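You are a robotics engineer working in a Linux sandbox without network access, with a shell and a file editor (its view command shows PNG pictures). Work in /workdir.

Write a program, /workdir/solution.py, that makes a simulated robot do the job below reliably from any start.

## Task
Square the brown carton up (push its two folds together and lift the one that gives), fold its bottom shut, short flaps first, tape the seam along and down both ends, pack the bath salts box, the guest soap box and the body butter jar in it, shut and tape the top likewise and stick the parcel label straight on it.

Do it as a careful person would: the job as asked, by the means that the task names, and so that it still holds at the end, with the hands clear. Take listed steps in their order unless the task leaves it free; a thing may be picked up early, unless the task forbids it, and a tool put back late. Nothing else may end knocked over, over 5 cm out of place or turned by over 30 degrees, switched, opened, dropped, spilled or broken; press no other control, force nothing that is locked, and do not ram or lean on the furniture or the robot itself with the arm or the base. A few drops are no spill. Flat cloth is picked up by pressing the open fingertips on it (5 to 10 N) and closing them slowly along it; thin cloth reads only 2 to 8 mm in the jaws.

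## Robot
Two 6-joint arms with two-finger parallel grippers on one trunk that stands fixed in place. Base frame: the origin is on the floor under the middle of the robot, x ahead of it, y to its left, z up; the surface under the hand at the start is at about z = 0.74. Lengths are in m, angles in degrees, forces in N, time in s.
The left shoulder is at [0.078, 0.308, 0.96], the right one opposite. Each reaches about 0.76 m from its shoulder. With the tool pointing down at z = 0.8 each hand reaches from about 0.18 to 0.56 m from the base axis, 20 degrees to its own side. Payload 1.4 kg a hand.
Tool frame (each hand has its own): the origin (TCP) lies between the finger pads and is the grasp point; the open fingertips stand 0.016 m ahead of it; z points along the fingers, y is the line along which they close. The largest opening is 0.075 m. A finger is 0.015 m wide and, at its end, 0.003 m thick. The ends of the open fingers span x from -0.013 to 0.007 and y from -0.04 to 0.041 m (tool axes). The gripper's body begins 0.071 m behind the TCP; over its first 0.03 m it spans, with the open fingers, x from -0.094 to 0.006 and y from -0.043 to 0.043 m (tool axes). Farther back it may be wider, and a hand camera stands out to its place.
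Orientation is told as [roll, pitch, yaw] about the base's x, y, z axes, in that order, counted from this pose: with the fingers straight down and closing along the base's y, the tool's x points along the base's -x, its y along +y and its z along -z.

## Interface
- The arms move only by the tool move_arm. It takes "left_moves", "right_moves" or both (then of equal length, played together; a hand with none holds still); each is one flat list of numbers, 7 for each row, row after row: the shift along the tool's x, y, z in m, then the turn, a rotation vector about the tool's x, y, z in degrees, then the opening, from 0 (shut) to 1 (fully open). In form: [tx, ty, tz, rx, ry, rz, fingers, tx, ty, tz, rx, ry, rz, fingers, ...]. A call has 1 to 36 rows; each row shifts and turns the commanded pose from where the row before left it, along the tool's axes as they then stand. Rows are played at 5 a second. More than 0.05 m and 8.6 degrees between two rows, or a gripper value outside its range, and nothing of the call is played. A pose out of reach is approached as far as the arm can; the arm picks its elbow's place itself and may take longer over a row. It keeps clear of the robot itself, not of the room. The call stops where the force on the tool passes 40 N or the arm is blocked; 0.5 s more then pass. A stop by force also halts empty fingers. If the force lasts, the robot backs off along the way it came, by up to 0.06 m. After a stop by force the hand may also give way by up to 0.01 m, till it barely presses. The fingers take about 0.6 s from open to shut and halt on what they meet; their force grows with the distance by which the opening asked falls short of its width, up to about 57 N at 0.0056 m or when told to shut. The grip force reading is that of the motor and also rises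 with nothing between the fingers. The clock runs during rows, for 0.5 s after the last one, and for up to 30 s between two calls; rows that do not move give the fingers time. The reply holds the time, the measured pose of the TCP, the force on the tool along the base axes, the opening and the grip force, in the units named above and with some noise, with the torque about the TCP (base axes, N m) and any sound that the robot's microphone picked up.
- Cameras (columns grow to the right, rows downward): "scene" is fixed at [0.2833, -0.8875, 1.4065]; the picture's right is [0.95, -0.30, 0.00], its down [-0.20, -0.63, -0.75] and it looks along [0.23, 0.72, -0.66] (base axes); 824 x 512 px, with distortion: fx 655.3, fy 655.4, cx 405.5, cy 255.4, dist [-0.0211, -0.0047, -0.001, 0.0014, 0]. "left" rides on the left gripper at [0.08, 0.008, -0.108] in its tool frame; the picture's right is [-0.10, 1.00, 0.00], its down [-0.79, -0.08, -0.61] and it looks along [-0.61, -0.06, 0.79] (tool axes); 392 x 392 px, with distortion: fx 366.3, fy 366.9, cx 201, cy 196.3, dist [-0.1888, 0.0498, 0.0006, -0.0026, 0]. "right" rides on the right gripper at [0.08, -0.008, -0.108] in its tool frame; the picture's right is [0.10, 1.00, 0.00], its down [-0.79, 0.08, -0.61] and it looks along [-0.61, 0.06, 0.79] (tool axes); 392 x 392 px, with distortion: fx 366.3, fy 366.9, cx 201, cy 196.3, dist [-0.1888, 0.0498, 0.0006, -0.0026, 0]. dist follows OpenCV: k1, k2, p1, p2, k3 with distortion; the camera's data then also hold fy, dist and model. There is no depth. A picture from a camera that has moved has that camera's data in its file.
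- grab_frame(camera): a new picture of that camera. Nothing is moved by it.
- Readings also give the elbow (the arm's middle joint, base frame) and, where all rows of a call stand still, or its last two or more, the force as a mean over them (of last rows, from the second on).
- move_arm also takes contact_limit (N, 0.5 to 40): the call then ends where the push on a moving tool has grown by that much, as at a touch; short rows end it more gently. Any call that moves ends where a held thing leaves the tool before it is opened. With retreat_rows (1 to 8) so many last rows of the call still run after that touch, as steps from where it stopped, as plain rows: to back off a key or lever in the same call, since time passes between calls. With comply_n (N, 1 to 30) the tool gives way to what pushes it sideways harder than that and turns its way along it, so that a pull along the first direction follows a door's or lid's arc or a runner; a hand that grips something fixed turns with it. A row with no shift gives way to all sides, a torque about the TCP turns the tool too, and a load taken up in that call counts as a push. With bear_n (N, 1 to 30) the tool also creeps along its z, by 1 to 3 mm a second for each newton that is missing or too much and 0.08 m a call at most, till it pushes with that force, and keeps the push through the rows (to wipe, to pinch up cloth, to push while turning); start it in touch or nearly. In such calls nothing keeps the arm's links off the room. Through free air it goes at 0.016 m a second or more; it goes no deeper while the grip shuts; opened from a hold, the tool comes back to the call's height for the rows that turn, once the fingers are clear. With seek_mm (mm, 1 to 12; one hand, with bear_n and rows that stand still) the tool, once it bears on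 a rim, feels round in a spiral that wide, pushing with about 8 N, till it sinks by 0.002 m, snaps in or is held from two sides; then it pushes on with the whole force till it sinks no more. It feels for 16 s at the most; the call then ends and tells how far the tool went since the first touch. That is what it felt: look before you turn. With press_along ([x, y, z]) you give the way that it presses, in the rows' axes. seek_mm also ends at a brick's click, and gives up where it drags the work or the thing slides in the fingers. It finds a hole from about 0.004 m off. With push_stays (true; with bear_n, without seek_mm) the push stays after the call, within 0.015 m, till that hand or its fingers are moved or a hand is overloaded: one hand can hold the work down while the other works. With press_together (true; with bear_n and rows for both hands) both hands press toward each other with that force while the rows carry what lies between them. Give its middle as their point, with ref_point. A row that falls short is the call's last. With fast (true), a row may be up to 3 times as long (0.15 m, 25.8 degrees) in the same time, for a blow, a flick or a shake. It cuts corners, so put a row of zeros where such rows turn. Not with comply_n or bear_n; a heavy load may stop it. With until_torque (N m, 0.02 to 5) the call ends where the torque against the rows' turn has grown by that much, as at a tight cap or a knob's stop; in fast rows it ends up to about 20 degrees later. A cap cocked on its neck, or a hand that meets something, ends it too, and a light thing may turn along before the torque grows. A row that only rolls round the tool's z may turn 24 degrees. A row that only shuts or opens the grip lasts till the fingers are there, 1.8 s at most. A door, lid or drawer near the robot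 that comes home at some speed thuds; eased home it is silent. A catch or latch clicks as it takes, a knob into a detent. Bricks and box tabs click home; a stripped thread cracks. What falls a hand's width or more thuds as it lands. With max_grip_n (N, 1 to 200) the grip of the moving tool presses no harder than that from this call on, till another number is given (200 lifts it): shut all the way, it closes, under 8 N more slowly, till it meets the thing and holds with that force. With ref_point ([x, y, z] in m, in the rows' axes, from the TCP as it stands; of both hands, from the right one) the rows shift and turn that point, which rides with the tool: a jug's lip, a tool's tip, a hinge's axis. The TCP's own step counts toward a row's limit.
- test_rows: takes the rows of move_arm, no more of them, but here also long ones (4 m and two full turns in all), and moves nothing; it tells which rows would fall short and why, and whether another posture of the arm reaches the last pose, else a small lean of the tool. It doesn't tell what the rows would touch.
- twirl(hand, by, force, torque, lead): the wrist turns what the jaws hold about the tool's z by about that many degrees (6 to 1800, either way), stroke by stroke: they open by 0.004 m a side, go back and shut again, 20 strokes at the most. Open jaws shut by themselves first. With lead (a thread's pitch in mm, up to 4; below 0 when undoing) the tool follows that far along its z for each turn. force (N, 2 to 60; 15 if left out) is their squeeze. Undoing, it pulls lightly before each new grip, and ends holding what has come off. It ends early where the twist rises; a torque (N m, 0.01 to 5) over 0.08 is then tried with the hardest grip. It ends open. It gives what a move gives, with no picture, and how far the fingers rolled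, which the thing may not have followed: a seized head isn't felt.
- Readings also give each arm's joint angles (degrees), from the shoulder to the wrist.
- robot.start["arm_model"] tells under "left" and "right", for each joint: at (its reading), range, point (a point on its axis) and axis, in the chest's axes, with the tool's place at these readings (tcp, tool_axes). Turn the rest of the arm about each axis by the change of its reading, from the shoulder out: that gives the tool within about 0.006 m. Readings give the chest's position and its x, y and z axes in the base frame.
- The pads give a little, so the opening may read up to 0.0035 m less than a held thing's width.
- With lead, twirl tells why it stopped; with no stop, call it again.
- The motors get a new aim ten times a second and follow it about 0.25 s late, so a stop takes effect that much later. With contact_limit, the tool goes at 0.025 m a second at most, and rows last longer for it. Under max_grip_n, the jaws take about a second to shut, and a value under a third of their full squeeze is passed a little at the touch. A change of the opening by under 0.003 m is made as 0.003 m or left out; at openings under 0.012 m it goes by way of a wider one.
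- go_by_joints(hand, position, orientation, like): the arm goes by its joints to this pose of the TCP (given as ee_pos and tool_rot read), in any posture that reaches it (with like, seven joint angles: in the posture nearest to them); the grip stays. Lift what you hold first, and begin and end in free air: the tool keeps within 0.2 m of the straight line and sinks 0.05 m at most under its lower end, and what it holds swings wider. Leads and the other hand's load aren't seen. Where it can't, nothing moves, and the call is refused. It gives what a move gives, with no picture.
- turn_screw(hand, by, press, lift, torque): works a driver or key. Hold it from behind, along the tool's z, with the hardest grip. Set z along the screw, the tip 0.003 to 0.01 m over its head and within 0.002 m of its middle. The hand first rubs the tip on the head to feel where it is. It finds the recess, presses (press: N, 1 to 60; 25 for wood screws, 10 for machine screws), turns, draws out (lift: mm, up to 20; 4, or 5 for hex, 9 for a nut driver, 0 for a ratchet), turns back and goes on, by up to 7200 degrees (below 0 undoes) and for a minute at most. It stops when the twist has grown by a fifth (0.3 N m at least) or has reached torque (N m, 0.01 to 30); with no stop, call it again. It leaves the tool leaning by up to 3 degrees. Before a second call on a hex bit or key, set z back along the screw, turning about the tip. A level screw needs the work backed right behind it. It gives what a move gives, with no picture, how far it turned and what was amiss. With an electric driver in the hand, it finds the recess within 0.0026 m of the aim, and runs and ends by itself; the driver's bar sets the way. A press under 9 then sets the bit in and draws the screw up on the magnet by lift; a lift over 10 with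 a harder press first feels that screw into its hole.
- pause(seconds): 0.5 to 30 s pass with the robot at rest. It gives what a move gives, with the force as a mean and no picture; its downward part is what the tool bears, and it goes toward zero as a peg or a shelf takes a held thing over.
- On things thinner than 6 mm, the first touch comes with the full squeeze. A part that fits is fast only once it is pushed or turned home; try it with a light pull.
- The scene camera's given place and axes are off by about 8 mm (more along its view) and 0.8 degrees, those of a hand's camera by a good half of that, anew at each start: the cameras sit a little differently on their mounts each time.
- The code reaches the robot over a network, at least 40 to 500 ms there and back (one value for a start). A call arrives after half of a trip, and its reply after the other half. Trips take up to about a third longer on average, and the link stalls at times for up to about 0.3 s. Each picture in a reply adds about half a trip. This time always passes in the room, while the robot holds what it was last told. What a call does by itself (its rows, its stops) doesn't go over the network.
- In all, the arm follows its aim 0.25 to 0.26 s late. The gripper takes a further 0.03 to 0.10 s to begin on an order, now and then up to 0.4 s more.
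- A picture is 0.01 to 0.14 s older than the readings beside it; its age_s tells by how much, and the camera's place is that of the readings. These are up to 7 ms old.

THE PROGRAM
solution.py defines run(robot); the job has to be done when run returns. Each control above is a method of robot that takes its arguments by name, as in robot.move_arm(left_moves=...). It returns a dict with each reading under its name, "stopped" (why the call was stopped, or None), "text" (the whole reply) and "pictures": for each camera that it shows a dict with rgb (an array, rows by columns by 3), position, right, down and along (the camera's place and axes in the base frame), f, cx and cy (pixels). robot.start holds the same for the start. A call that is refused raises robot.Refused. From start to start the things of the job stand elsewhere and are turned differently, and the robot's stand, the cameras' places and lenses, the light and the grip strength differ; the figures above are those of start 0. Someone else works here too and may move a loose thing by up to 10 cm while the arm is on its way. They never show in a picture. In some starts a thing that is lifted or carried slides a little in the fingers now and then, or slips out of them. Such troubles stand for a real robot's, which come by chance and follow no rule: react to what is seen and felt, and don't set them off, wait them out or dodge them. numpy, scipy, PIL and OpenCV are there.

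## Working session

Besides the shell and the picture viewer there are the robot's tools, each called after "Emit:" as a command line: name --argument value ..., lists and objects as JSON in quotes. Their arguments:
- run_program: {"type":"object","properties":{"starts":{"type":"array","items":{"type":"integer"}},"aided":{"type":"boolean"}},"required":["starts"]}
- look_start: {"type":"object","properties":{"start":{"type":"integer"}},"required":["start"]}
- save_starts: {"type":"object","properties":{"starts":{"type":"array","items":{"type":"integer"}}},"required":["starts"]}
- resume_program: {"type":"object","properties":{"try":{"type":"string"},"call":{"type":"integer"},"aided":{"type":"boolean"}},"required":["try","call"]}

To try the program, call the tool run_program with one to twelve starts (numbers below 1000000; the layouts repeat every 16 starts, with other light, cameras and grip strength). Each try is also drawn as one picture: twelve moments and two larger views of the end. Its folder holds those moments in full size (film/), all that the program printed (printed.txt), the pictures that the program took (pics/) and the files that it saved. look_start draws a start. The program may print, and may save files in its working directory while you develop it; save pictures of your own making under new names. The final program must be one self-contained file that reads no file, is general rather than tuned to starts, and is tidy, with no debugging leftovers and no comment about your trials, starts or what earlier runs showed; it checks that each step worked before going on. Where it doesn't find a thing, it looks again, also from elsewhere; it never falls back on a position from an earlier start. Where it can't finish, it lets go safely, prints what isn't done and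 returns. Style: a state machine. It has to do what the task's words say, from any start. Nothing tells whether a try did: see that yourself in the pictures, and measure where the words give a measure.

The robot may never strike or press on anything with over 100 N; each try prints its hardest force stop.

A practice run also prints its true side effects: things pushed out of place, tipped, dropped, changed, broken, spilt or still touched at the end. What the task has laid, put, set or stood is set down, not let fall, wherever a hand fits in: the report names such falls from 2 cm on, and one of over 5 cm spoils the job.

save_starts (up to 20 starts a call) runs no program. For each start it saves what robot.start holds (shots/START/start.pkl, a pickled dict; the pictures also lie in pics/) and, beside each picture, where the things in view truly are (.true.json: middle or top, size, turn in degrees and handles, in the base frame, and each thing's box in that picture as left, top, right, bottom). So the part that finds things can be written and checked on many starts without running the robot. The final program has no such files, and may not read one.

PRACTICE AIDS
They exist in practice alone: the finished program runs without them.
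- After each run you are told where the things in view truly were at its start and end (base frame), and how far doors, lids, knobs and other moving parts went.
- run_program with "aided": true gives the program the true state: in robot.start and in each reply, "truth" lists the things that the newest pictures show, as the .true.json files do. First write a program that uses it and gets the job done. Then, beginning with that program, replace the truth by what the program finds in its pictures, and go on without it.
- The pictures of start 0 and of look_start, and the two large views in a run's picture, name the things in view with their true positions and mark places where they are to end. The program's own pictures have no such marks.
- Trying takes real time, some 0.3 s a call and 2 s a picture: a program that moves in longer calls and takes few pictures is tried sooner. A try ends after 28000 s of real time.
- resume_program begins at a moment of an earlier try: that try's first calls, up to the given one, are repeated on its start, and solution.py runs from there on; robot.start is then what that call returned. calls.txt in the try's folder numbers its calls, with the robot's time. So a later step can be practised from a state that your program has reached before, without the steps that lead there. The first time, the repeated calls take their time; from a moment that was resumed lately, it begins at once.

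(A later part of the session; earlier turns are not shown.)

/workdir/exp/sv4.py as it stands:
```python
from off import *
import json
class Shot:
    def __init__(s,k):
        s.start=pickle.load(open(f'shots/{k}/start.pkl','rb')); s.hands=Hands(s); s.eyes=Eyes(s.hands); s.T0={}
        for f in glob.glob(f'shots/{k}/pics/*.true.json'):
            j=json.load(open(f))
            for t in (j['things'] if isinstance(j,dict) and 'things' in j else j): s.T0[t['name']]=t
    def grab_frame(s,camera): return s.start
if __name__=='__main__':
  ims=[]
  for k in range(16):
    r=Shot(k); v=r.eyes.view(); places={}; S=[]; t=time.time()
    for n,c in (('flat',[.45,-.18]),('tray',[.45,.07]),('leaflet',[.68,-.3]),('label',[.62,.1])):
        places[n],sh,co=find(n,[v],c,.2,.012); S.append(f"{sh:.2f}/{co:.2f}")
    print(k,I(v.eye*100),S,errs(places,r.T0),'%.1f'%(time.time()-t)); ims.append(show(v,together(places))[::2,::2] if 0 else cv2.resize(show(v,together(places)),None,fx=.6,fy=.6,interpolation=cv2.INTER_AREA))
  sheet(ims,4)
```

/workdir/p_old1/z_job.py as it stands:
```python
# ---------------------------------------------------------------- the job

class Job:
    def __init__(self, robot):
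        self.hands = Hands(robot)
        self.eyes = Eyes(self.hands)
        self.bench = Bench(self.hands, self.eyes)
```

```bash
cd /workdir && cat p/g_survey.py && cat p/z_job.py
```

```text
# ---------------------------------------------------------------- the table and what stands on it

UNSEEN = [Box([0.55, 0, 0.76], 0, [0.35, 0.9, 0.08]), Box([0.85, -0.3, 0.85], 0, [0.24, 0.6, 0.17])]


class NotFound(Trouble):
    """No picture shows the thing."""


def on_table(place, height=0.0):
    return np.array([place[0], place[1], TABLE + height])


def plain(share, colours):
    """Whether a fit is good enough to be trusted."""
    return share + 0.5 * min(colours, 0.6) > 0.85


class Bench:
    """Where things stand: (x, y, yaw) by name, and the carton."""

    def __init__(self, hands, eyes):
        self.hands, self.eyes = hands, eyes
        self.places, self.homes, self.carton, self.grip, self.views = {}, {}, None, None, []
        self.stances, self.fallen, self.alarm = collections.Counter(), set(), np.zeros(2)

    def boxes(self, *without):
        """What the arms have to keep clear of."""
        boxes = [Box(self.eyes.scene[0], 0, [0.06] * 3)]
        if not self.homes:
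            return boxes + UNSEEN
        for name, place in self.places.items():
            if name not in without:
                shape = resting(name, self.stances[name]) if self.stances[name] else SHAPES[name]
                boxes += shape.placed(*place).solids
        boxes.append(Box(on_table(self.homes['leaflet']) + [0.3, -0.5, 0], 0, [0.27, 0.3, 0.13]))
        return boxes + ([] if 'carton' in without else [self.carton.bulk()])

    def work_place(self, room):
        """Where the carton's middle is `room` from the tray, as near to the arms as the table and the leaflet allow."""
        tray, leaflet = self.homes['tray'], self.homes['leaflet']
        y = SHAPES['tray'].placed(*tray).edges[..., 1].min() - room
        foot = leaflet[0] - (y - leaflet[1]) * math.tan(math.radians(leaflet[2]))
        return np.array([min(max(0.45, tray[0] - 0.025), foot - 0.18), y])

    def seek(self, name, arm, centre, reach, views, step=0.012):
        """Find a thing in one of the pictures, or else in new ones from elsewhere."""
        for fresh in range(4):
            for view in views:
                place, *quality = find(name, [view], centre, reach, step)
                if plain(*quality):
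                    return place
            targets = [on_table(centre) + fresh * 0.04 * heading(120 * fresh)] * (1 + bool(fresh))
            views = self.eyes.views_round(arm, targets, self.boxes(), distances=(0.42, 0.55), lowest=55)
        raise NotFound('the ' + name + ' was not found')

    def survey(self):
        """Find all things, and calibrate the arms and the cameras on them."""
        eyes, left, right, places = self.eyes, self.hands.left, self.hands.right, {}
        for arm in (left, right):
            self.hands.park(arm, self.boxes())
        views = eyes.glance()
        places['flat'] = self.seek('flat', right, np.array([0.45, -0.15]), 0.3, views[:1])
        across = heading(places['flat'][2])
        middle = on_table(places['flat']) + 0.085 * across
        places['tray'] = self.seek('tray', left, middle - 0.35 * across, 0.2, views[:1])
        targets = [on_table(places['tray'], 0.03) + [0.05, 0, 0], middle]
        views += eyes.views_round(right, [targets[0]] * 4 + [targets[1]] * 6, self.boxes())
        gun = self.seek('gun', right, middle + 0.31 * across - [0.05, 0, 0], 0.22, [])
        hub = on_table(gun, 0.03) + 0.09 * heading(gun[2])
        views += eyes.views_round(right, [hub] * 3, self.boxes(), distances=(0.3, 0.42), lowest=55)
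        fits = [find('gun', [view], hub, 0.18, 0.012) for view in views[-3:]]
        places['gun'] = max(fits, key=lambda fit: sum(fit[1:]))[0]
        views += eyes.views_round(left, [targets[0]] * 6 + [targets[1]] * 4, self.boxes())
        for arm in (left, right):
            eyes.fit_mount(arm, [view for view in views if view.arm is arm])
        eyes.calibrate(views, places, rough=True)
        aside = {'tray': places.pop('tray')}
        for name, centre, reach in (*((item, aside['tray'], 0.14) for item in ITEMS),
                                    ('label', aside['tray'] + [0.17, 0, 0], 0.18)):
            places[name], *quality = find(name, showing(views, centre)[:6], centre, reach)
            if not plain(*quality):
                places[name] = self.seek(name, left, centre, reach + 0.08, [], 0.008)
        if eyes.calibrate(views, places) < 0.6:
            raise Trouble('the pictures do not agree with each other')
        aside['tray'] = find('tray', showing(views, aside['tray'])[:6], aside['tray'], 0.02)[0]
        behind = middle + [0.27, 0, 0]
        aside['leaflet'] = find('leaflet', views[:1] + showing(views[1:], behind, 0.3)[:5], behind, 0.2, 0.012)[0]
        self.carton = Carton(*places.pop('flat'), skew=FLAT_SKEW, lying=True)
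        self.places = {**places, **aside}
        self.homes = dict(self.places)

    def size(self, name):
        return np.abs(STANCES[name][self.stances[name]]) @ SIZES[name]

    def see(self, name):
        """Look where a thing is now; farther round and for any stance if it has fallen or is not where it was."""
        left, right = self.hands.left, self.hands.right
        old, screens = self.places.get(name, self.homes[name]), self.carton.panels()
        to_middle, misses = 0.08 * (name == 'gun'), 0
        for attempt in range(8):
            target = on_table(old, 0.03) + to_middle * heading(old[2]) + 0.11 * heading(90 * misses) * (misses > 2)
            inside = self.carton.surrounds(target)
            views = self.eyes.look(target, self.boxes(), (right,) if inside or name == 'gun' else (left, right),
                                   spread=(0.06, 0.06, 0.02), distances=(0.33, 0.5), lowest=76 if inside else 55)
            if name in STANCES and (name in self.fallen or self.stances[name] or misses > 1):
                place, stance, *quality = find_fallen(name, views, target, 0.16 + to_middle / 2, screens)
            else:
                stance, (place, *quality) = 0, find(name, views, old, 0.11 + 0.03 * misses, screens=screens)
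            log('SEE', name, stance, I((place - old) * [1000, 1000, 1]), np.round(quality, 2), true_miss(self, name, place))
            misses = 0 if plain(*quality) and quality[1] > (0.45 if name == 'gun' else 0.25) else misses + 1
            if not misses:
                old, self.places[name], self.stances[name] = place, place, stance
                if norm(on_table(place, 0.03) + to_middle * heading(place[2]) - target) < 0.05 + 0.02 * attempt:
                    self.fallen.discard(name)
                    return place
        raise NotFound('the ' + name + ' was not found')

    def is_news(self, place):
        """A thing that seems again to have been moved to the same place has deceived the eye."""
        last, self.alarm = self.alarm, place[:2]
        return norm(place[:2] - last) > 0.008

    def confirm(self, name, arm):
        """With the hand about to touch a thing: has it been moved meanwhile?"""
        old = self.places[name]
        if self.stances[name]:
            return
        place, share, colours = find(name, self.eyes.glance(arm), old, 0.11, screens=self.carton.panels())
        log('CONFIRM', name, I((place - old) * [1000, 1000, 1]), np.round([share, colours], 2), true_miss(self, name, place))
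        turned = name != 'jar' and abs(wrap(place[2] - old[2], 180)) > 12
        if share > 0.8 and colours > 0.5 and (turned or norm((place - old)[:2]) > 0.012) and self.is_news(place):
            self.places[name] = place
            raise Trouble('the ' + name + ' has been moved')

    def see_carton(self):
        """Look at the carton. If it is not about as expected, try the other ways in which it can stand or lie."""
        for _ in range(3):
            likely = self.carton
            arms = (self.hands.right, self.hands.left)
            self.views = views = self.eyes.look(likely.middle + 0.05 * UP, self.boxes(), arms, distances=(0.38, 0.56))
            carton, support, share = find_carton(views, likely, 0.11, range(-24, 25, 6))
            if share < 0.6 or support < 120:
                log('DOUBT', cstr(carton), round(support), round(share, 2))
                fits = [find_carton(views, Carton(*likely.place[:2], -90, 90, flaps, lower, lying), 0.2, turns, skews)
                        for flaps, lower in likely.ways()
                        for lying, turns, skews in ((True, range(-45, 46, 9), (FLAT_SKEW, 15, 30, 45, 65, 88)),
                                                    (False, range(-60, 120, 9), [90] if lower else (60, 75, 90)))]
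                carton, support, share = max([(carton, support, share), *fits], key=lambda fit: fit[1])
            log('CARTON', cstr(carton), round(support), round(share, 2), true_miss(self, 'carton', carton))
            self.carton = carton
            if share >= 0.55 and support >= 120:
                return carton
            self.carton = likely
        raise NotFound('the carton was not found')

    def see_right_end(self):
        end = self.carton.rim + LONG / 2 * self.carton.u - 0.02 * UP
        return self.eyes.views_round(self.hands.right, [end] * 2, self.boxes(), distances=(0.25, 0.42), lowest=20,
                                     facing=self.carton.u)

    def confirm_carton(self, *arms):
        """Settle the hands next to the carton: has it been moved meanwhile?"""
        self.hands.settle(*arms)
        views, old = self.eyes.glance(*arms), self.carton
        carton, support, share = find_carton(views, old, 0.11, range(-18, 19, 6))
        before = sum(view.support(old.shape()) for view in views)
        log('CONFIRM', cstr(carton), round(support), round(before), round(share, 2), true_miss(self, 'carton', carton))
        elsewhere = share > 0.6 and support > before + 100 and norm(carton.place - old.place) > 0.02
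        if elsewhere and self.is_news(carton.place):
            self.carton = carton
            raise Trouble('the carton has been moved')


# ---------------------------------------------------------------- the job

PATIENCE = 10
TASKS = {'bottom': 'shutting and taping the bottom', 'top': 'shutting and taping the top',
         'gun': 'putting the tape gun back', 'label': 'sticking the label on'}


class Job:
    """A state machine. Each state does one step; `judge` then looks at what came of it and chooses the next."""

    def __init__(self, robot):
        self.hands = Hands(robot)
        self.eyes = Eyes(self.hands)
        self.bench = Bench(self.hands, self.eyes)
        self.arms = (self.hands.left, self.hands.right)
        self.to_pack = ['jar', 'soap', 'salts']
        self.undone = list(TASKS)
        self.gun_touched, self.last_step, self.goal, self.more_room = False, None, None, 0.0
        self.begun = self.spun = None  # the side last seen with a strip on it, and the one spun round since
        self.tries = collections.Counter()

    def run(self, state):
        while state:
            attempt = (state.__name__, len(self.undone), len(self.to_pack))
            self.tries[attempt] += 1
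            if state != self.judge and self.tries[attempt] > PATIENCE:
                state = self.give_up
            if state not in (self.judge, self.recover, self.shift):
                self.last_step = state
            try:
                state = state()
            except Exception as trouble:
                print(state.__name__ + ':', trouble)
                state = None if state == self.give_up else self.recover

    def survey(self):
        self.bench.survey()
        return self.square

    def judge(self):
        for arm in self.arms:
            arm.idle = True
        carton = self.bench.see_carton()
        if carton.lying:
            return self.turn_over if carton.lower else self.square if carton.skew < 72 else self.stand
        if carton.lower and self.to_pack:
            return self.shift if self.misplaced(self.packing_place(), 0.04, 12) else self.pack
        if carton.shut:
            return self.judge_tape(carton)
        near_flap, right_flap, far_flap, left_flap = carton.flaps
        if self.misplaced(self.bench.work_place(0.155), 0.02 if far_flap < 30 else 0.04, 8):
            return self.shift
        if far_flap < 30:
            if min(left_flap, right_flap) >= 42:
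                return self.far_flap
            crooked = max(near_flap, far_flap) > (1 if self.last_step == self.short_flaps else 4)
            return self.spread if crooked and self.last_step != self.spread else self.short_flaps
        return self.near_flap if near_flap < 30 else self.tape

    def judge_tape(self, carton):
        """Each strip covers the right end and over half of the seam; the carton is spun round for the second."""
        bench, half = self.bench, dots(np.linspace(0.006, 0.114, 13), [0], 0.003)
        side = 'top' if carton.lower else 'bottom'
        if abs(wrap(carton.yaw + 90, 180)) > 35:
            self.spun = self.begun
            return self.spin
        if self.misplaced(bench.work_place(0.18), 0.07, 12):
            return self.shift
        views = bench.views + ([] if tape_share(bench.views, carton, END_TAPE) > 0.8 else bench.see_right_end())
        log('TAPED', *(round(tape_share(views, carton, points), 2) for points in (half, half * [-1, 1, 1], END_TAPE)))
        if tape_share(views, carton, half) < 0.95 or tape_share(views, carton, END_TAPE) < 0.8:
            return self.tape
        self.begun = side
        if self.spun != side or tape_share(views, carton, half * [-1, 1, 1]) < 0.6:
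            return self.spin
        if side in self.undone:
            self.undone.remove(side)
        return self.turn_over if side == 'bottom' else self.return_gun if 'gun' in self.undone else self.label

    def misplaced(self, place, distance, angle):
        self.goal, carton = place, self.bench.carton
        return norm(carton.place[:2] - place) > distance or abs(wrap(carton.yaw + 90, 180)) > angle

    def packing_place(self):
        return self.bench.work_place(max(0.18, self.bench.work_place(0)[1] + 0.23) + self.more_room)

    def square(self):
        square_up(self.bench)
        return self.judge

    def stand(self):
        stand_up(self.bench)
        return self.judge

    def shift(self):
        carton = self.bench.carton
        (shift if carton.lower or carton.flaps[0] > 30 else drag)(self.bench, self.goal)
        return self.judge

    def spread(self):
        for flap in (2, 0):
            if self.bench.carton.flaps[flap] > 1:
                spread(self.bench, flap)
        return self.judge

    def short_flaps(self):
        crease_short_flaps(self.bench)
        return self.judge

    def far_flap(self):
        fold_far_flap(self.bench)
        return self.judge

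    def near_flap(self):
        turn_flat(self.bench, 0)
        return self.judge

    def tape(self):
        bench = self.bench
        bench.see('gun')
        if not self.gun_touched:
            bench.homes['gun'], self.gun_touched = bench.places['gun'], True
        if not gun_is_ready(bench):
            move_gun(bench, gun_rest(bench))
            return self.tape
        pick_gun(bench, gun_grip(True))
        bring_gun(bench)
        lay_strip(bench, roller_aside(bench, hold_shut(bench)))
        let_go(bench)
        put_gun(bench, gun_rest(bench))
        return self.judge

    def spin(self):
        spin(self.bench, self.bench.work_place(0.18))
        return self.judge

    def turn_over(self):
        turn_over(self.bench, self.packing_place())
        return self.judge

    def pack(self):
        """An item counts as packed once it is seen in the carton, or was let go there and shows nowhere else."""
        bench, name = self.bench, self.to_pack[0]
        try:
            bench.see(name)
        except NotFound:
            if not bench.carton.surrounds(bench.places[name]):
                raise
        if bench.carton.surrounds(bench.places[name]):
            del bench.places[self.to_pack.pop(0)]
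            return self.judge
        if pack(bench, name):
            return self.pack
        self.to_pack.append(self.to_pack.pop(0))
        self.more_room = min(self.more_room + 0.05, 0.1)
        return self.judge

    def return_gun(self):
        bench = self.bench
        bench.see('gun')
        miss, stance = bench.places['gun'] - bench.homes['gun'], bench.stances['gun']
        if norm(miss[:2]) < 0.02 and abs(wrap(miss[2])) < 10 and not stance:
            self.undone.remove('gun')
            return self.judge
        place = move_gun(bench, bench.homes['gun'])
        if not stance:
            bench.homes['gun'] = place
        return self.return_gun

    def label(self):
        if not self.hands.left.holds:
            self.bench.see('label')
            take_label(self.bench)
        lay_label(self.bench)
        return self.press_label

    def press_label(self):
        for arm in self.arms:
            arm.idle = True
        self.bench.see_carton()
        press_label(self.bench)
        return self.check_label

    def check_label(self):
        self.bench.see_carton()
        if abs(label_askew(self.bench)) > 5:
            return self.give_up
        self.undone.remove('label')
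        return self.finish

    def finish(self):
        for arm in self.arms:
            self.hands.park(arm, self.bench.boxes())

    def give_up(self):
        """Lower what is still held till it touches, let go and get clear."""
        tasks = [TASKS[task] for task in self.undone] + ['packing the ' + name for name in self.to_pack]
        print('Not done:', ', '.join(tasks))
        for arm in self.arms:
            if arm.holds:
                arm.restart()
                with contextlib.suppress(Trouble):
                    self.hands.go(arm, arm.backed((TABLE - arm.tip()[2]) * UP), step=0.01, contact_limit=12)
            if not arm.idle:
                self.hands.draw_back(arm, TABLE + 0.3)
        self.finish()

    def recover(self):
        """Put back what the hands still hold, and draw them back."""
        bench = self.bench
        for arm in self.arms:
            if arm.holds and arm.holds[0] != 'label' and not self.hands.still_holds(arm):
                name, place = arm.holds[:2]
                bench.places[name], arm.holds = np.array([*arm.p[:2], place[2]]), None
                bench.fallen.add(name)
            if not arm.holds and not arm.idle:
                self.hands.draw_back(arm, bench.carton.rim[2] + 0.11 if bench.carton else TABLE)
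        for arm in self.arms:
            if arm.holds:
                name, place, *pose = arm.holds
                arm.restart()
                self.hands.go(arm, arm.backed(0.02 * UP, 0.1 * UP), step=0.02)
                if name == 'gun':
                    put_gun(bench, place, STANCES[name][bench.stances[name]])
                elif name == 'label':
                    return self.label
                else:
                    bench.places[name] = place
                    set_down(bench, arm, name, [raised(pose[0], height) for height in (0.06, 0.015, 0)])
        return self.judge if bench.carton else self.survey


def run(robot):
    job = Job(robot)
    job.run(job.survey)
```

```bash
cd /workdir && cat p/c_motion.py && cat exp/tr.py && cat ed.py
```

```text
# ---------------------------------------------------------------- moving

PARKED = np.array([-15.0, 8, 85, 75, 90, 0])


class Trouble(Exception):
    """A step did not go as it should."""


class NoWay(Trouble):
    """An arm finds no way through free air."""


class Stopped(Trouble):
    """The robot ended a move by itself."""


class Slipped(Stopped):
    """What the fingers held has become thinner or is gone."""


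def axes_from_reading(angles):
    return Rotation.from_euler('xyz', angles, degrees=True).as_matrix() @ DOWN


def raised(pose, height):
    return (pose[0] + height * UP, *pose[1:])


class Arm:
    def __init__(self, side, reply):
        self.side, self.name = side, 'left' if side == LEFT else 'right'
        self.load, self.weight, self.idle, self.holds, self.astray = np.zeros((0, 4)), 0.0, True, None, False
        self.errors, self.trim = np.zeros(ARM_ERRORS), np.zeros(6)
        self.read(reply)
        self.command, self.opening = self.reading, min(self.width / 0.075, 1.0)
        self.restart()

    def read(self, reply):
        self.reading = np.array(reply[self.name + '_ee_pos']), axes_from_reading(reply[self.name + '_tool_rot'])
        self.force = np.array(reply[self.name + '_wrist_force'])
        self.width, self.posture = reply[self.name + '_gripper_width'], list(reply[self.name + '_joint angles'])
        self.joints = inverse(self.side, *self.reading)
        self.p, self.R = calibrated(self.side, self.joints, self.errors)

    def restart(self):
        """Plan on from where the hand is."""
        self.goal, self.trim = (self.p, self.R, self.opening), np.zeros(6)

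    def correct(self, errors):
        self.errors = errors
        self.p, self.R = calibrated(self.side, self.joints, errors)
        self.goal = (*calibrated(self.side, inverse(self.side, *self.command) - self.trim, errors), self.opening)

    def joints_for(self, p, R):
        """The joint readings at which the tool truly has this pose."""
        R = R @ rot(-0.4 * self.errors[-3:])
        joints = inverse(self.side, p - R @ (0.005 * self.errors[-6:-3]), R)
        return within_range(joints - self.errors[:-6] @ bending(self.side, joints))

    def command_for(self, p, R):
        joints = self.joints_for(p, R) + self.trim
        if self.weight:
            joints = joints + give(self.side, joints, self.weight * UP, self.load[0, :3])
        places, axes, _ = forward(self.side, within_range(joints))
        return places[0], axes[0]

    def shape(self, opening=None):
        return np.vstack([hand_balls(self.opening if opening is None else opening), self.load])

    def balls(self, pose=None):
        p, R, opening = pose or (self.p, self.R, self.opening)
        return arm_balls(self.side, inverse(self.side, p, R), self.shape(opening))

    def tip(self, offset=TIP):
        return self.p + self.R @ offset

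    def lacks(self, p, R, hand, boxes, other=None, gap=0.012):
        """By how much each joint and each part of the arm is too near its limit; a degree counts as much as 4 mm."""
        offset = 0.005 * self.errors[-6:-3]
        joints = inverse(self.side, p - R @ offset, R)
        room = clearance(self.side, joints, hand + [*offset, 0], boxes, other)
        return np.concatenate([2 * np.maximum(4 - slack(joints - 2 * self.errors[:6]), 0).ravel(),
                               500 * np.maximum(gap - room, 0).ravel()])

    def margin(self, p, R, hand, boxes, other=None):
        """For many poses: the room round the arm, or less where a joint is near its limit."""
        p, R = np.broadcast_arrays(p[..., None], R)
        joints = inverse(self.side, p[..., 0].reshape(-1, 3), R.reshape(-1, 3, 3))
        room = 0.004 * (slack(joints - 2 * self.errors[:6]).min(1) - 1.5)
        fine = room > 0
        if fine.any():
            room[fine] = np.minimum(room[fine], clearance(self.side, joints[fine], hand, boxes, other).min(1))
        return np.where(fine, room, room - 0.05).reshape(R.shape[:-2])

    def can(self, p, R, opening, boxes):
        return self.margin(p, R, np.vstack([hand_balls(opening, tips=False), self.load]), boxes) > 0.01

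    def backed(self, *shifts, boxes=(), opening=None):
        """Poses with the fingertips shifted from where they are, the hand leaning as far as its reach needs."""
        opening = self.opening if opening is None else opening
        return self.fit([self.tip() + shift for shift in shifts], self.R, TIP, opening, boxes)

    def pressing(self, pose, force, at=TIP):
        """What to ask of the soft joints for the hand to have this pose while its point `at` pushes with this force."""
        joints = inverse(self.side, *pose[:2])
        places, axes, _ = forward(self.side, joints + give(self.side, joints, force, at))
        return places[0], axes[0], pose[2]

    def fit(self, points, wish, offset=TIP, opening=0.0, boxes=(), other=None, gap=0.012):
        """Poses in reach and clear, with the hand's point `offset` at the points and its axes near the wished ones."""
        hand, poses, turn = np.vstack([hand_balls(opening, tips=False), self.load]), [], np.zeros(3)

        def cost(x, point):
            R = wish @ rot(x)
            return np.concatenate([0.1 * x, self.lacks(point - R @ offset, R, hand, boxes, other, gap)])

        for point in points:
            turn = least_squares(cost, turn, x_scale=10, max_nfev=40, ftol=1e-3, args=(point,)).x
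            poses.append((point - wish @ rot(turn) @ offset, wish @ rot(turn), opening))
        return poses


class Hands:
    def __init__(self, robot):
        self.robot = robot
        self.left, self.right = Arm(LEFT, robot.start), Arm(RIGHT, robot.start)

    def other(self, arm):
        return self.right if arm is self.left else self.left

    def take(self, reply):
        for arm in (self.left, self.right):
            if arm.name + '_ee_pos' in reply:
                arm.read(reply)
        return reply

    def wait(self, seconds):
        self.take(self.robot.pause(seconds=seconds))

    def move(self, left=None, right=None, step=0.04, turn=7.5, **options):
        """Straight lines through way points (place, axes, opening); None keeps a part, and both hands keep pace."""
        ways = {arm: way if isinstance(way, list) else [way]
                for arm, way in ((self.left, left), (self.right, right)) if way is not None}
        poses = {arm: [arm.goal] for arm in ways}
        for points in zip(*ways.values()):
            legs = []
            for arm, point in zip(ways, points):
                last = poses[arm][-1]
                p, R, opening = (old if new is None else new for old, new in zip(last, (*point, None, None)))
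                legs.append((last, p - last[0], rotvec(last[1].T @ R), opening))
            count = max(1, *(math.ceil(max(norm(shift) / step, norm(spin) / turn)) for _, shift, spin, _ in legs))
            for arm, (last, shift, spin, opening) in zip(ways, legs):
                poses[arm] += [(last[0] + shift * i / count, last[1] @ rot(spin * i / count), opening)
                               for i in range(1, count + 1)]
        for first in range(1, len(poses[arm]), 30):
            self.play({arm: poses[arm][first:first + 30] for arm in ways}, options)

    def play(self, poses, options, lenience=2):
        """One call of move_arm. It goes on after a row that fell just a little short."""
        moves, commands = {}, {arm: [] for arm in poses}
        for arm, rows in poses.items():
            moves[arm.name + '_moves'] = flat = []
            arm.idle = False
            for p, R, opening in rows:
                (p0, R0), (p1, R1) = arm.command, arm.command_for(p, R)
                shift, spin = R0.T @ (p1 - p0), rotvec(R0.T @ R1)
                shift, spin = shift / max(1, norm(shift) / 0.0495), spin / max(1, norm(spin) / 8.5)
                flat += [float(x) for x in (*shift, *spin, opening)]
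                arm.command, arm.goal, arm.opening = (p0 + R0 @ shift, R0 @ rot(spin)), (p, R, opening), opening
                commands[arm].append(arm.command)
        reply = self.take(self.robot.move_arm(**moves, **options))
        if not reply['stopped'] and 'out of reach' not in reply['text']:
            return
        short = re.search(r'row (\d+):.*short by ([\d.]+) m and ([\d.]+) degrees', reply['text'])
        if short and lenience and not reply['stopped'] and float(short[2]) <= 0.015 and float(short[3]) <= 5:
            row = int(short[1])
            for arm in poses:
                arm.command = commands[arm][row - 1]
                self.align(arm)
            if row < len(rows):
                self.play({arm: poses[arm][row:] for arm in poses}, options, lenience - 1)
            return
        for arm in (self.left, self.right) if reply['stopped'] else poses:
            arm.command, arm.astray = arm.reading, True
            arm.restart()
            if not reply['stopped']:
                self.align(arm)
        raise (Slipped if 'left the tool' in reply['text'] else Stopped)(reply['stopped'] or 'a pose was out of reach')

    def align(self, arm):
        """Give the command anew, as the robot changes it when a move ends early."""
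        angles, arm.astray = Rotation.from_matrix(arm.command[1] @ DOWN).as_euler('xyz', degrees=True), True
        with contextlib.suppress(self.robot.Refused):
            self.take(self.robot.go_by_joints(hand=arm.name, position=arm.command[0].tolist(),
                                              orientation=angles.tolist(), like=arm.posture))
            arm.astray = False

    def go(self, arm, way, **options):
        self.move(**{arm.name: way}, **options)

    def route(self, arm, pose, boxes):
        """Way points to the pose through free air."""
        if arm.astray:
            self.align(arm)
        p, R, opening = pose
        joints = inverse(arm.side, *arm.goal[:2])
        knots, hit = plan_route(arm.side, joints, inverse(arm.side, p, R), arm.shape(max(opening, arm.opening)), boxes,
                                self.other(arm).balls())
        if hit > 0.008:
            raise NoWay('no clear way for the ' + arm.name + ' arm')
        places, axes, _ = forward(arm.side, np.vstack([np.linspace(a, b, 40) for a, b in zip([joints, *knots], knots)]))
        way, last = [], 0
        for i in range(1, len(places) - 1):
            if norm(places[i + 1] - places[last]) > 0.04 or (axes[i + 1] * axes[last]).sum() < 1 + 2 * cosd(7.5):
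                way.append((places[i], axes[i], opening))
                last = i
        return way + [pose]

    def travel(self, arm, way, boxes):
        """Through free air to the first pose of the way, and straight on to the others; an idle arm makes room."""
        other, arm.trim = self.other(arm), np.zeros(6)
        if other.idle:
            self.park(other, boxes)
        self.go(arm, self.route(arm, way[0], boxes) + way[1:])

    def park(self, arm, boxes):
        places, axes, _ = forward(arm.side, PARKED)
        if norm(places[0] - arm.p) > 0.04:
            arm.trim = np.zeros(6)
            self.go(arm, self.route(arm, (places[0], axes[0], arm.opening), boxes))
        arm.idle = True

    def still_holds(self, arm):
        """Shut the fingers again, as a stop halts them."""
        arm.restart()
        with contextlib.suppress(Trouble):
            self.go(arm, [(None, None, 0.0)] * 5)
        return arm.width > 0.01

    def draw_back(self, arm, height):
        """Let go and get clear after a step that failed."""
        arm.restart()
        arm.load, arm.weight = arm.load[:0], 0.0
        opening = min(arm.width / 0.075 + 0.2 * (arm.width > 0.001), 1.0)
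        back = 0.02 * UP - 0.04 * arm.R[:, 2]
        with contextlib.suppress(Trouble):
            self.go(arm, [(None, None, opening)] * 3, max_grip_n=200)
        with contextlib.suppress(Trouble):
            self.go(arm, arm.backed(back, back + np.clip(height - arm.p[2], 0.05, 0.17) * UP), step=0.02)
        arm.idle = True

    def settle(self, *arms):
        """Make up for what the soft joints stay behind their command."""
        self.wait(0.5)
        for arm in arms:
            arm.trim = arm.trim + np.clip(arm.joints_for(*arm.goal[:2]) - arm.joints, -4, 4)
        self.move(**{arm.name: [arm.goal] * 2 for arm in arms})


from data import *
seen=set()
for d in sorted(glob.glob('/workdir/runs/1*_start*'))[::-1]:
    k=d.split('start')[-1]
    if k in seen or not os.path.exists(d+'/mark_0079-square.pkl') and not glob.glob(d+'/mark_00*-square.pkl'): continue
    if int(k)%2!=int(sys.argv[1]): continue
    seen.add(k); R=Replay(d); n=min(R.file); f,o=R.file[n]
    R.start['pictures']['scene']=o['pictures']['scene']; job=Job(R); v=R.views(job,[n])
    T={t['name']:t for ob in R.obs[:80][::-1] for t in ob.get('truth') or []}
    flat,*q0=find('flat',v,np.array([.45,-.15]),.3,.012); across=heading(flat[2]); middle=on_table(flat)+.085*across
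    p,*q=find('tray',v,middle-.35*across,.2,.012); sh=SHAPES['tray'].placed(*p)
    print(k,I(1000*(flat-true_place('flat',T))[:2]),np.round(q0,2),'tray',I(1000*(p-true_place('tray',T))[:2]),np.round(q,2),len(v[0].colours(sh)),'OK' if plain(*q) else '',flush=True)
def sub(f,*pairs):
    s=open('/workdir/'+f).read()
    for a,b in zip(pairs[::2],pairs[1::2]):
        assert s.count(a)==1,(f,a,s.count(a)); s=s.replace(a,b)
    open('/workdir/'+f,'w').write(s)
def cut(f,a,b,new):
    """replace from a up to (not including) b; b=None: to the end"""
    s=open('/workdir/'+f).read(); assert s.count(a)==1,(f,a,s.count(a)); i=s.index(a); j=len(s) if b is None else s.index(b,i+1)
    open('/workdir/'+f,'w').write(s[:i]+new+s[j:])
```

```bash
cd /workdir && cat p/e_things.py && cat exp/plan.py | head -120
```

```text
# ---------------------------------------------------------------- what the things look like

TRAY_FLOOR, LABEL_HEIGHT = TABLE + 0.004, TABLE + 0.075
ITEMS, ITEM_COLOURS = ('salts', 'soap', 'jar'), {'salts': 'teal', 'soap': 'purple', 'jar': 'pink'}
SIZES = {'salts': (0.12, 0.052, 0.038), 'soap': (0.078, 0.05, 0.03), 'jar': (0.05, 0.05, 0.04)}
LABEL = (0.114, 0.076)
LONG, SHORT, DEEP, FLAP, CARD = 0.24, 0.17, 0.101, 0.086, 0.004
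FLAT_SKEW, TAPE = 2.2, 0.048
SEAM = np.array([(-0.125, 0, -0.035), (-0.125, 0, 0.003), (0.125, 0, 0.003), (0.125, 0, -0.035)])
END_TAPE = np.array([(0.125, 0, -depth) for depth in np.linspace(0.01, 0.035, 6)])
HUB, ROLLER, ROLLER_RADIUS = np.array([0.1244, 0.027, 0]), np.array([0.2303, -0.034, 0]), 0.0125


def chain(points):
    return list(zip(points, points[1:]))


def outline(length, width, z):
    return chain([(length * i / 2, width * j / 2, z) for i, j in ((1, 1), (-1, 1), (-1, -1), (1, -1), (1, 1))])


def circle(radius, z, count=16):
    return np.array([radius * heading(360 * i / count) + z * UP for i in range(count + 1)])


def dots(xs, ys, z):
    return np.array([(x, y, z) for x in xs for y in ys])


def printed_box(name):
    size, colour = SIZES[name], ITEM_COLOURS[name]
    length, width, height = size
    top, xs, stripes = TRAY_FLOOR + height, length * np.linspace(-0.42, 0.42, 7), width * np.array([-0.43, 0.43])
    posts = [(a, (*a[:2], TRAY_FLOOR)) for a, _ in outline(length, width, top)]
    beyond = np.outer((-1, 1), length / 2 + np.array([0.008, 0.016, 0.024])).ravel()
    return Shape(outline(length, 0.7 * width, top) + posts, [Box([0, 0, top - height / 2], 0, np.divide(size, 2))],
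                 [('print', dots(xs, width * np.array([-0.27, 0.27]), top)), (colour, dots(xs, stripes, top))],
                 [(colour, dots(beyond, stripes, top))])


def jar_shape():
    radius, top = SIZES['jar'][0] / 2, TRAY_FLOOR + SIZES['jar'][2]
    return Shape(chain(circle(radius, top)), [Box([0, 0, top - 0.02], yaw, [0.018, 0.018, 0.02]) for yaw in (0, 45)],
                 [('white', circle(0.02, top, 10)), ('pink', circle(radius, top - 0.024, 10))])


def label_shape():
    """The label on its feeder; it overhangs toward -x."""
    return Shape(outline(*LABEL, LABEL_HEIGHT), [Box([0.026, 0, TABLE + 0.036], 0, [0.059, 0.06, 0.036])],
                 [('white', dots(np.linspace(-0.05, 0.05, 6), (-0.033, 0, 0.033), LABEL_HEIGHT)),
                  ('dark', dots(np.linspace(-0.02, 0.07, 5), (-0.048, 0.048), LABEL_HEIGHT))])


def tray_shape():
    places = np.linspace(-0.09, 0.09, 7)
    return Shape(outline(0.2, 0.21, TABLE + 0.011), [Box([0, 0, TABLE], 0, [0.1, 0.105, 0.004])],
                 [('green', dots(places, places, TRAY_FLOOR))])


def fingers_shape():
    """The open fingers' outline as the hand's camera sees it, in tool axes."""
    line = FINGER + [0, 0.0375, 0]
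    return Shape(chain(line) + chain(line * [1, -1, 1]))


def gun_shape(whole):
    """The tape gun from the middle of its handle: its open side, or the whole with the steel plate on the other."""
    along, top = np.linspace(-0.055, 0.055, 20), 0.0267

    def side(z):
        roll = chain(HUB + circle(0.0378, z, 24)) + chain(HUB + circle(0.0542, z, 24))
        return Shape(roll + chain(ROLLER + circle(ROLLER_RADIUS, z, 12)), spots=[('blue', HUB + circle(0.028, z, 10))])

    shape = side(top) + Shape(outline(0.129, 0.017, 0.018) + outline(0.129, 0.017, -0.018),
                              [Box([0, 0, 0], 0, [0.0645, 0.0085, 0.018]), Box(ROLLER, 0, [0.012, 0.012, top]),
                               *(Box(HUB, yaw, [0.05, 0.021, top]) for yaw in (0, 45, 90, 135))],
                              [('blue', dots(along, [0], 0.018)), ('dark', ROLLER + circle(0.005, top, 4))])
    if not whole:
        return shape
    plate = np.array([(45, -13), (45, 41), (151, 41), (231, -26), (226, -38), (160, -26), (45, -13)]) / 1000
    return shape + side(-top) + Shape(
        chain(np.insert(plate, 2, -0.029, 1)),
        [Box([0.098, 0.009, -0.028], 0, [0.053, 0.032, 0.001]),
         Box([0.178, -0.007, -0.028], -32, [0.055, 0.015, 0.001])],
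        [('blue', dots(along, [0], -0.018)), ('blue', dots(along[::2], (-0.0085, 0.0085), 0)),
         ('orange', HUB + circle(0.0542, 0)), ('orange', HUB + circle(0.046, -top)),
         ('print', dots(np.linspace(0.06, 0.16, 6), (-0.005, 0.02), -0.029))])


def gun_hub(place):
    """Where the roll's middle is when the gun lies at this place."""
    return place[:2] + (rot(place[2] * UP) @ HUB)[:2]


def gun_place(x, y, yaw):
    """The place of the gun that has its roll here."""
    return np.array([x, y, yaw]) - rot(yaw * UP) @ HUB


def item_body(name):
    """An item from its middle and from all sides."""
    colour, half = ITEM_COLOURS[name], np.divide(SIZES[name], 2)
    if name == 'jar':
        shell = [circle(0.025, z, 12) for z in (-0.014, -0.004)] + [circle(r, -0.02, 6) for r in (0.008, 0.018)]
        return Shape(chain(circle(0.025, 0.02)) + chain(circle(0.025, -0.02)),
                     [Box([0, 0, 0], yaw, [0.018, 0.018, 0.02]) for yaw in (0, 45)],
                     [(colour, np.concatenate(shell)), ('white', circle(0.02, 0.02, 10))],
                     [(colour, np.concatenate([circle(0.032, z, 8) for z in (-0.026, 0.012)]))])
    lattice = np.array(list(itertools.product((-1, -0.6, 0, 0.6, 1), repeat=3)))
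    rim = (np.abs(lattice) == 1).sum(1)
    faces, lid = lattice[rim == 1], lattice[rim == 1, 2] == 1
    upper, lower = (outline(*2 * half[:2], z) for z in (half[2], -half[2]))
    return Shape(upper + lower + [(a[0], b[0]) for a, b in zip(upper, lower)], [Box([0, 0, 0], 0, half)],
                 [(colour, faces[~lid] * half), ('print', faces[lid] * half * [1, 0.9, 1])],
                 [(colour, lattice[rim > 1] * (half + 0.006))])


def resting_height(name, axes):
    """How far above its support a thing's own origin is when it is turned like this."""
    return -(BODIES[name].edges @ axes[2]).min()


def resting(name, stance):
    axes = STANCES[name][stance]
    return BODIES[name].moved((TABLE + resting_height(name, axes)) * UP, axes)


def leaflet_shape(lean=27):
    """The leaflet's board, from the middle of its foot; it leans toward +x."""
    board = Shape(outline(0.297, 0.42, 0), [Box([0, 0, -0.06], 0, [0.148, 0.21, 0.06])],
                  [('paper', dots((-0.14, 0.14), np.linspace(-0.2, 0.2, 11), 0)),
                   ('paper', dots(np.linspace(-0.1, 0.1, 5), (-0.203, 0.203), 0))])
    R = rot([0, lean - 90, 0])
    return board.moved(TABLE * UP + 0.1485 * R[:, 0], R)


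class Carton:
    """The carton's pose and folds. Its own axes: u along the long walls, v across them, w through the tube.

    Walls and their upper flaps are numbered 0 (at -v), 1 (at +u), 2 (at +v) and 3 (at -u); `lower` is the angle of the
    other four flaps. A lying carton rests on wall 0 and is placed by that wall's middle.
    """

    def __init__(self, x, y, yaw, skew=90.0, flaps=(0, 0, 0, 0), lower=0, lying=False):
        self.yaw, self.skew, self.flaps, self.lower, self.lying = yaw, skew, np.array(flaps, float), lower, lying
        self.shut = min(flaps) > 89
        self.u, self.v = heading(yaw), UP if lying else heading(yaw + 90)
        self.axes = np.column_stack([self.u, self.v, cross(self.u, self.v)])
        self.place = np.array([x, y, TABLE])
        self.slant = cosd(skew) * self.u + sind(skew) * self.v
        self.middle = self.place + (CARD * UP + SHORT / 2 * self.slant if lying
                                    else (DEEP / 2 + (CARD / 2 if lower else FLAP)) * UP)
        self.rim = self.middle + DEEP / 2 * self.axes[:, 2]

    def ways(self):
        """The angles of upper and lower flaps that it may have, whichever end is up."""
        if self.shut == bool(self.lower):
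            return [(self.flaps, self.lower)]
        return {(tuple(self.flaps), self.lower), ((self.lower,) * 4, 90 * self.shut)}

    def surrounds(self, place):
        return Box(self.place, self.yaw, [LONG / 2, SHORT / 2, 1]).distance(np.array([*place[:2], TABLE])) < 0

    def wall(self, i):
        """A wall's middle, its axes (along, outward, through the tube), its length and its depth."""
        along, side = (self.u, self.slant, -self.u, -self.slant)[i], (-self.slant, self.u, self.slant, -self.u)[i]
        out = cross(along, self.axes[:, 2])
        middle = self.middle + side * (SHORT, LONG)[i % 2] / 2 + out * CARD / 2
        return middle, np.column_stack([along, out, self.axes[:, 2]]), (LONG, SHORT)[i % 2], DEEP - 2 * CARD * (i % 2)

    def on_flap(self, i, angle, radius, along=0.0):
        """A point on the outer face of upper flap i, were it folded by this angle."""
        middle, axes, _, depth = self.wall(i)
        return middle + axes @ ([along, 0, depth / 2] + rot([angle, 0, 0]) @ [0, CARD / 2, radius])

    def panels(self):
        boxes = []
        for i in range(4):
            middle, axes, length, depth = self.wall(i)
            boxes.append(Box(middle, axes, [length / 2, CARD / 2, depth / 2]))
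            for end, angle in ((1, self.flaps[i]), (-1, self.lower)):
                bent = axes * [1, 1, end] @ rot([angle, 0, 0])
                boxes.append(Box(middle + end * depth / 2 * axes[:, 2] + FLAP / 2 * bent[:, 2], bent,
                                 [length / 2 - 0.003, CARD / 2, FLAP / 2]))
        return boxes

    def bulk(self):
        """One box round it all."""
        corners = (self.shape().edges.reshape(-1, 3) - self.middle) @ self.axes
        low, high = corners.min(0), corners.max(0)
        return Box(self.middle + self.axes @ (low + high) / 2, self.axes, (high - low) / 2)

    def shape(self, flap=None):
        """The whole carton, or the free edge of one upper flap. A shut carton shows the tape that keeps it so."""
        boxes = self.panels()
        edges = [box.centre + (PANEL_EDGES[:6 if i % 3 else 8] * box.half) @ box.axes.T for i, box in enumerate(boxes)]
        if flap is not None:
            return Shape(edges[3 * flap + 1][2:4], boxes)
        if self.shut:
            edges[1::3] = [chain(self.rim + (SEAM + [0, side, 0]) @ self.axes.T) for side in (-TAPE / 2, TAPE / 2)] * 2
        return Shape(np.concatenate(edges), boxes)


PANEL_EDGES = np.array([[(a[0], face, a[1]), (b[0], face, b[1])]
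                        for a, b in chain([(1, -1), (1, 1), (-1, 1), (-1, -1), (1, -1)]) for face in (-1, 1)])
SHAPES = {'salts': printed_box('salts'), 'soap': printed_box('soap'), 'jar': jar_shape(), 'label': label_shape(),
          'tray': tray_shape(), 'gun': gun_shape(False).moved((TABLE + 0.029) * UP, np.eye(3)),
          'leaflet': leaflet_shape(), 'flat': Carton(0, 0, 0, skew=FLAT_SKEW, lying=True).shape()}
BODIES = {'gun': gun_shape(True), **{name: item_body(name) for name in ITEMS}}
STANCES = {  # how a thing can lie: as it should, upside down, or on an edge
    'gun': [rot([0, -pitch, 0]) @ rot([roll, 0, 0]) for roll, pitch in ((0, 0), (180, 4), (-90, 21.4), (90, 6.9))],
    **dict.fromkeys(ITEMS, [np.eye(3), rot([180, 0, 0]), rot([90, 0, 0])])}


"""offline feasibility of the stages on all layouts: plan.py stage[,stage] [layouts]"""
from sv4 import *
import lib1,os
GUN={6:(.448,-.587,-7),9:(.467,-.641,17),13:(.536,-.665,-24),4:(.459,-.489,-1),14:(.541,-.62,0)}
LEAF={0:(725,-257,2),1:(740,-300,10),2:(725,-182,-14),3:(674,-252,0),4:(714,-206,6),5:(726,-240,0),6:(671,-212,-5),7:(636,-242,0),8:(750,-266,-5),9:(708,-350,-14),10:(674,-176,6),11:(730,-215,-10),12:(676,-323,5),13:(755,-390,8),14:(728,-285,0),15:(729,-287,0)}
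class Fake:
    class Refused(Exception): pass
    def __init__(s,k):
        s.start=pickle.load(open(f'shots/{k}/start.pkl','rb')); s.t=0; s.bad=[]
        s.P={h:[np.array(s.start[h+'_ee_pos']),axes_from_reading(s.start[h+'_tool_rot'])] for h in('left','right')}; s.w={'left':.075,'right':.075}; s.n=0
    def r(s):
        r=dict(s.start,text='',time=s.t,stopped=None)
        for h,(p,R) in s.P.items(): r[h+'_ee_pos']=p; r[h+'_tool_rot']=Rotation.from_matrix(R@DOWN).as_euler('xyz',degrees=True); r[h+'_gripper_width']=s.w[h]
        return r
    def move_arm(s,left_moves=None,right_moves=None,**k):
        s.n+=1; worst={}
        for i in range(int(len(left_moves or right_moves)//7*(.3 if 'contact_limit' in k else 1))):
            for h,m,sd in(('left',left_moves,1),('right',right_moves,-1)):
                if m: row=np.array(m[7*i:7*i+7]); p,R=s.P[h]; s.P[h]=[p+R@row[:3],R@rot(row[3:6])]; s.w[h]=max(row[6]*.075,getattr(s,'held',.003))
            J={sd:inverse(sd,*s.P[h]) for h,sd in(('left',1),('right',-1))}
            for h,sd in(('left',1),('right',-1)):
                for key,val in ((f'slack{slack(J[sd]).argmin()}',slack(J[sd]).min()-1),('room',1000*clearance(sd,J[sd],hand_balls(s.w[h]/.075,False),s.bench.boxes('carton','gun') if s.bench.homes else []).min()-3)): worst[h[0]+key]=min(worst.get(h[0]+key,0),val)
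            worst['arms']=min(worst.get('arms',0),1000*clearance(1,J[1],hand_balls(s.w['left']/.075,False),[],arm_balls(-1,J[-1],hand_balls(s.w['right']/.075))).min()+5)
        s.bad+=[f'#{s.n}{k}{v:.0f}' for k,v in worst.items() if v<-.5]; s.t+=len(left_moves or right_moves)/35+0.8; return dict(s.r(),stopped='touch' if 'contact_limit' in k else None)
    def grab_frame(s,camera): return s.r()
    def pause(s,seconds): s.t+=seconds; return s.r()
def setup(k):
    T=Shot(k).T0; rb=Fake(k); job=Job(rb); b=rb.bench=job.bench
    tray=true_place('tray',T) if TN['tray'] in T else np.array([*{0:(.49,.06),8:(.5,.1)}[k],-90.]); g=GUN.get(k,(tray[0]+.04,tray[1]-.66,0))
    OFF={'salts':(0,.05),'soap':(-.042,-.045),'jar':(.055,-.045)}; b.places={n:true_place(n,T) if TN[n] in T else tray+rot(tray[2]*UP)@[*OFF[n],0] for n in('salts','soap','jar','label')}; b.places.update(tray=tray,leaflet=np.array(LEAF[k])*[.001,.001,1],gun=np.array([*(np.array([*g[:2],0])+rot(g[2]*UP)@[-.0885,-.017,0])[:2],g[2]]))
    b.homes=dict(b.places); b.carton=Carton(*true_place('flat',T),skew=FLAT_SKEW,lying=True); return rb,job,b
def look(b): b.eyes.look(b.carton.middle+.05*UP,b.boxes(),(b.hands.right,b.hands.left),distances=(.38,.56))
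def up(b,room,flaps,lower=0,skew=90,yaw=-90): b.carton=Carton(*b.work_place(room),yaw,skew,flaps,lower)
def prep(b,name,lower):
    c=b.carton
    if name=='stand_up': b.carton=Carton(*(c.place+.045*c.u)[:2],c.yaw,86,lying=True)
    if name=='lay': up(b,.2,(90,90,90,90))
    if name=='rise': b.carton=Carton(*b.work_place(.2),-90,lower=90,lying=True)
    if name=='crease_short_flaps': up(b,.155,(0,0,0,0),lower,80)
    if name=='trap_short_flaps': up(b,.155,(0,60,0,60),lower)
    if name=='far': up(b,.155,(0,60,0,60),lower)
    if name=='near': up(b,.155,(0,88,50,88),lower)
    if name=='hold_shut': up(b,.155,(50,88,50,88),lower)
    if name in('tape','spins'): up(b,.155,(45,88,45,88) if name=='tape' else (90,)*4,lower)
    if name=='packing': up(b,max(.18,b.work_place(0)[1]+.23),(0,0,0,0),90)
    if name=='flip': up(b,.2,(90,)*4)
    if name=='dragging': b.carton=Carton(*(b.work_place(.155)+[[.03,.03],[-.05,-.03]][lower]),[-100,-80][lower],84)
    if name=='spreading': up(b,.155,(4,0,4,0),lower)
    if name=='slide': up(b,.13,(0,0,0,0),lower,yaw=-102)
lib1.rise=lambda b:tip_over(b,b.work_place(.155)); lib1.lay=lambda b:tip_over(b,b.work_place(.2))
lib1.Bench.confirm=lambda *a:None; lib1.Bench.confirm_carton=lambda b,*a:b.hands.settle(*a); lib1.Eyes.glance=lambda *a:None; lib1.true_roller=lambda b:''
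lib1.find_carton=lambda v,c,*a:(c,0,0); lib1.true_miss=lambda *a:''; lib1.spreading=lambda b:(spread(b,2),spread(b,0)); lib1.dragging=lambda b:drag(b,b.work_place(.155))
lib1.far=fold_far_flap; lib1.near=lambda b:turn_flat(b,0); lib1.slide=lambda b:shift(b,b.work_place(.155))
def tape(b):
    rb=b.hands.robot; rb.held=.022
    while not gun_is_ready(b): move_gun(b,gun_rest(b))
    pick_gun(b,gun_grip(True))
    bring_gun(b); hold_shut(b); lay_strip(b,0); let_go(b); put_gun(b,gun_rest(b)); move_gun(b,b.homes['gun'])
def spins(b): spin(b,b.work_place(.18)); spin(b,b.work_place(.18))
def packing(b):
    rb=b.hands.robot; rb.held=.049
    for n in ('jar','soap','salts'):
        for i in range(3):
            b.hands.left.idle=b.hands.right.idle=True
            if pack(b,n): break
lib1.packing=packing; lib1.flip=lambda b:turn_over(b,b.work_place(.17))
lib1.tape=tape; lib1.spins=spins
if __name__=='__main__':
  for name in sys.argv[1].split(','):
    print(name); name,_,lower=name.partition(':')
    for k in map(int,sys.argv[2:]) if sys.argv[2:] else range(16):
        rb,job,b=setup(k); out=[]; lib1.log=lambda *a:a[0] in('gap','fork','HELD','slant','lean','gunwidth','width','   roller') or out.append(' '.join(map(str,a))); prep(b,name,int(lower or 0)); t=time.time(); look(b); rb.bad=[]; rb.n=0
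        try: getattr(lib1,name)(b)
        except Trouble as e: out.append(f'TROUBLE#{rb.n} {e}')
        if rb.bad or out: print(' ',k,*rb.bad,*out,'%.0fs'%(time.time()-t))
```

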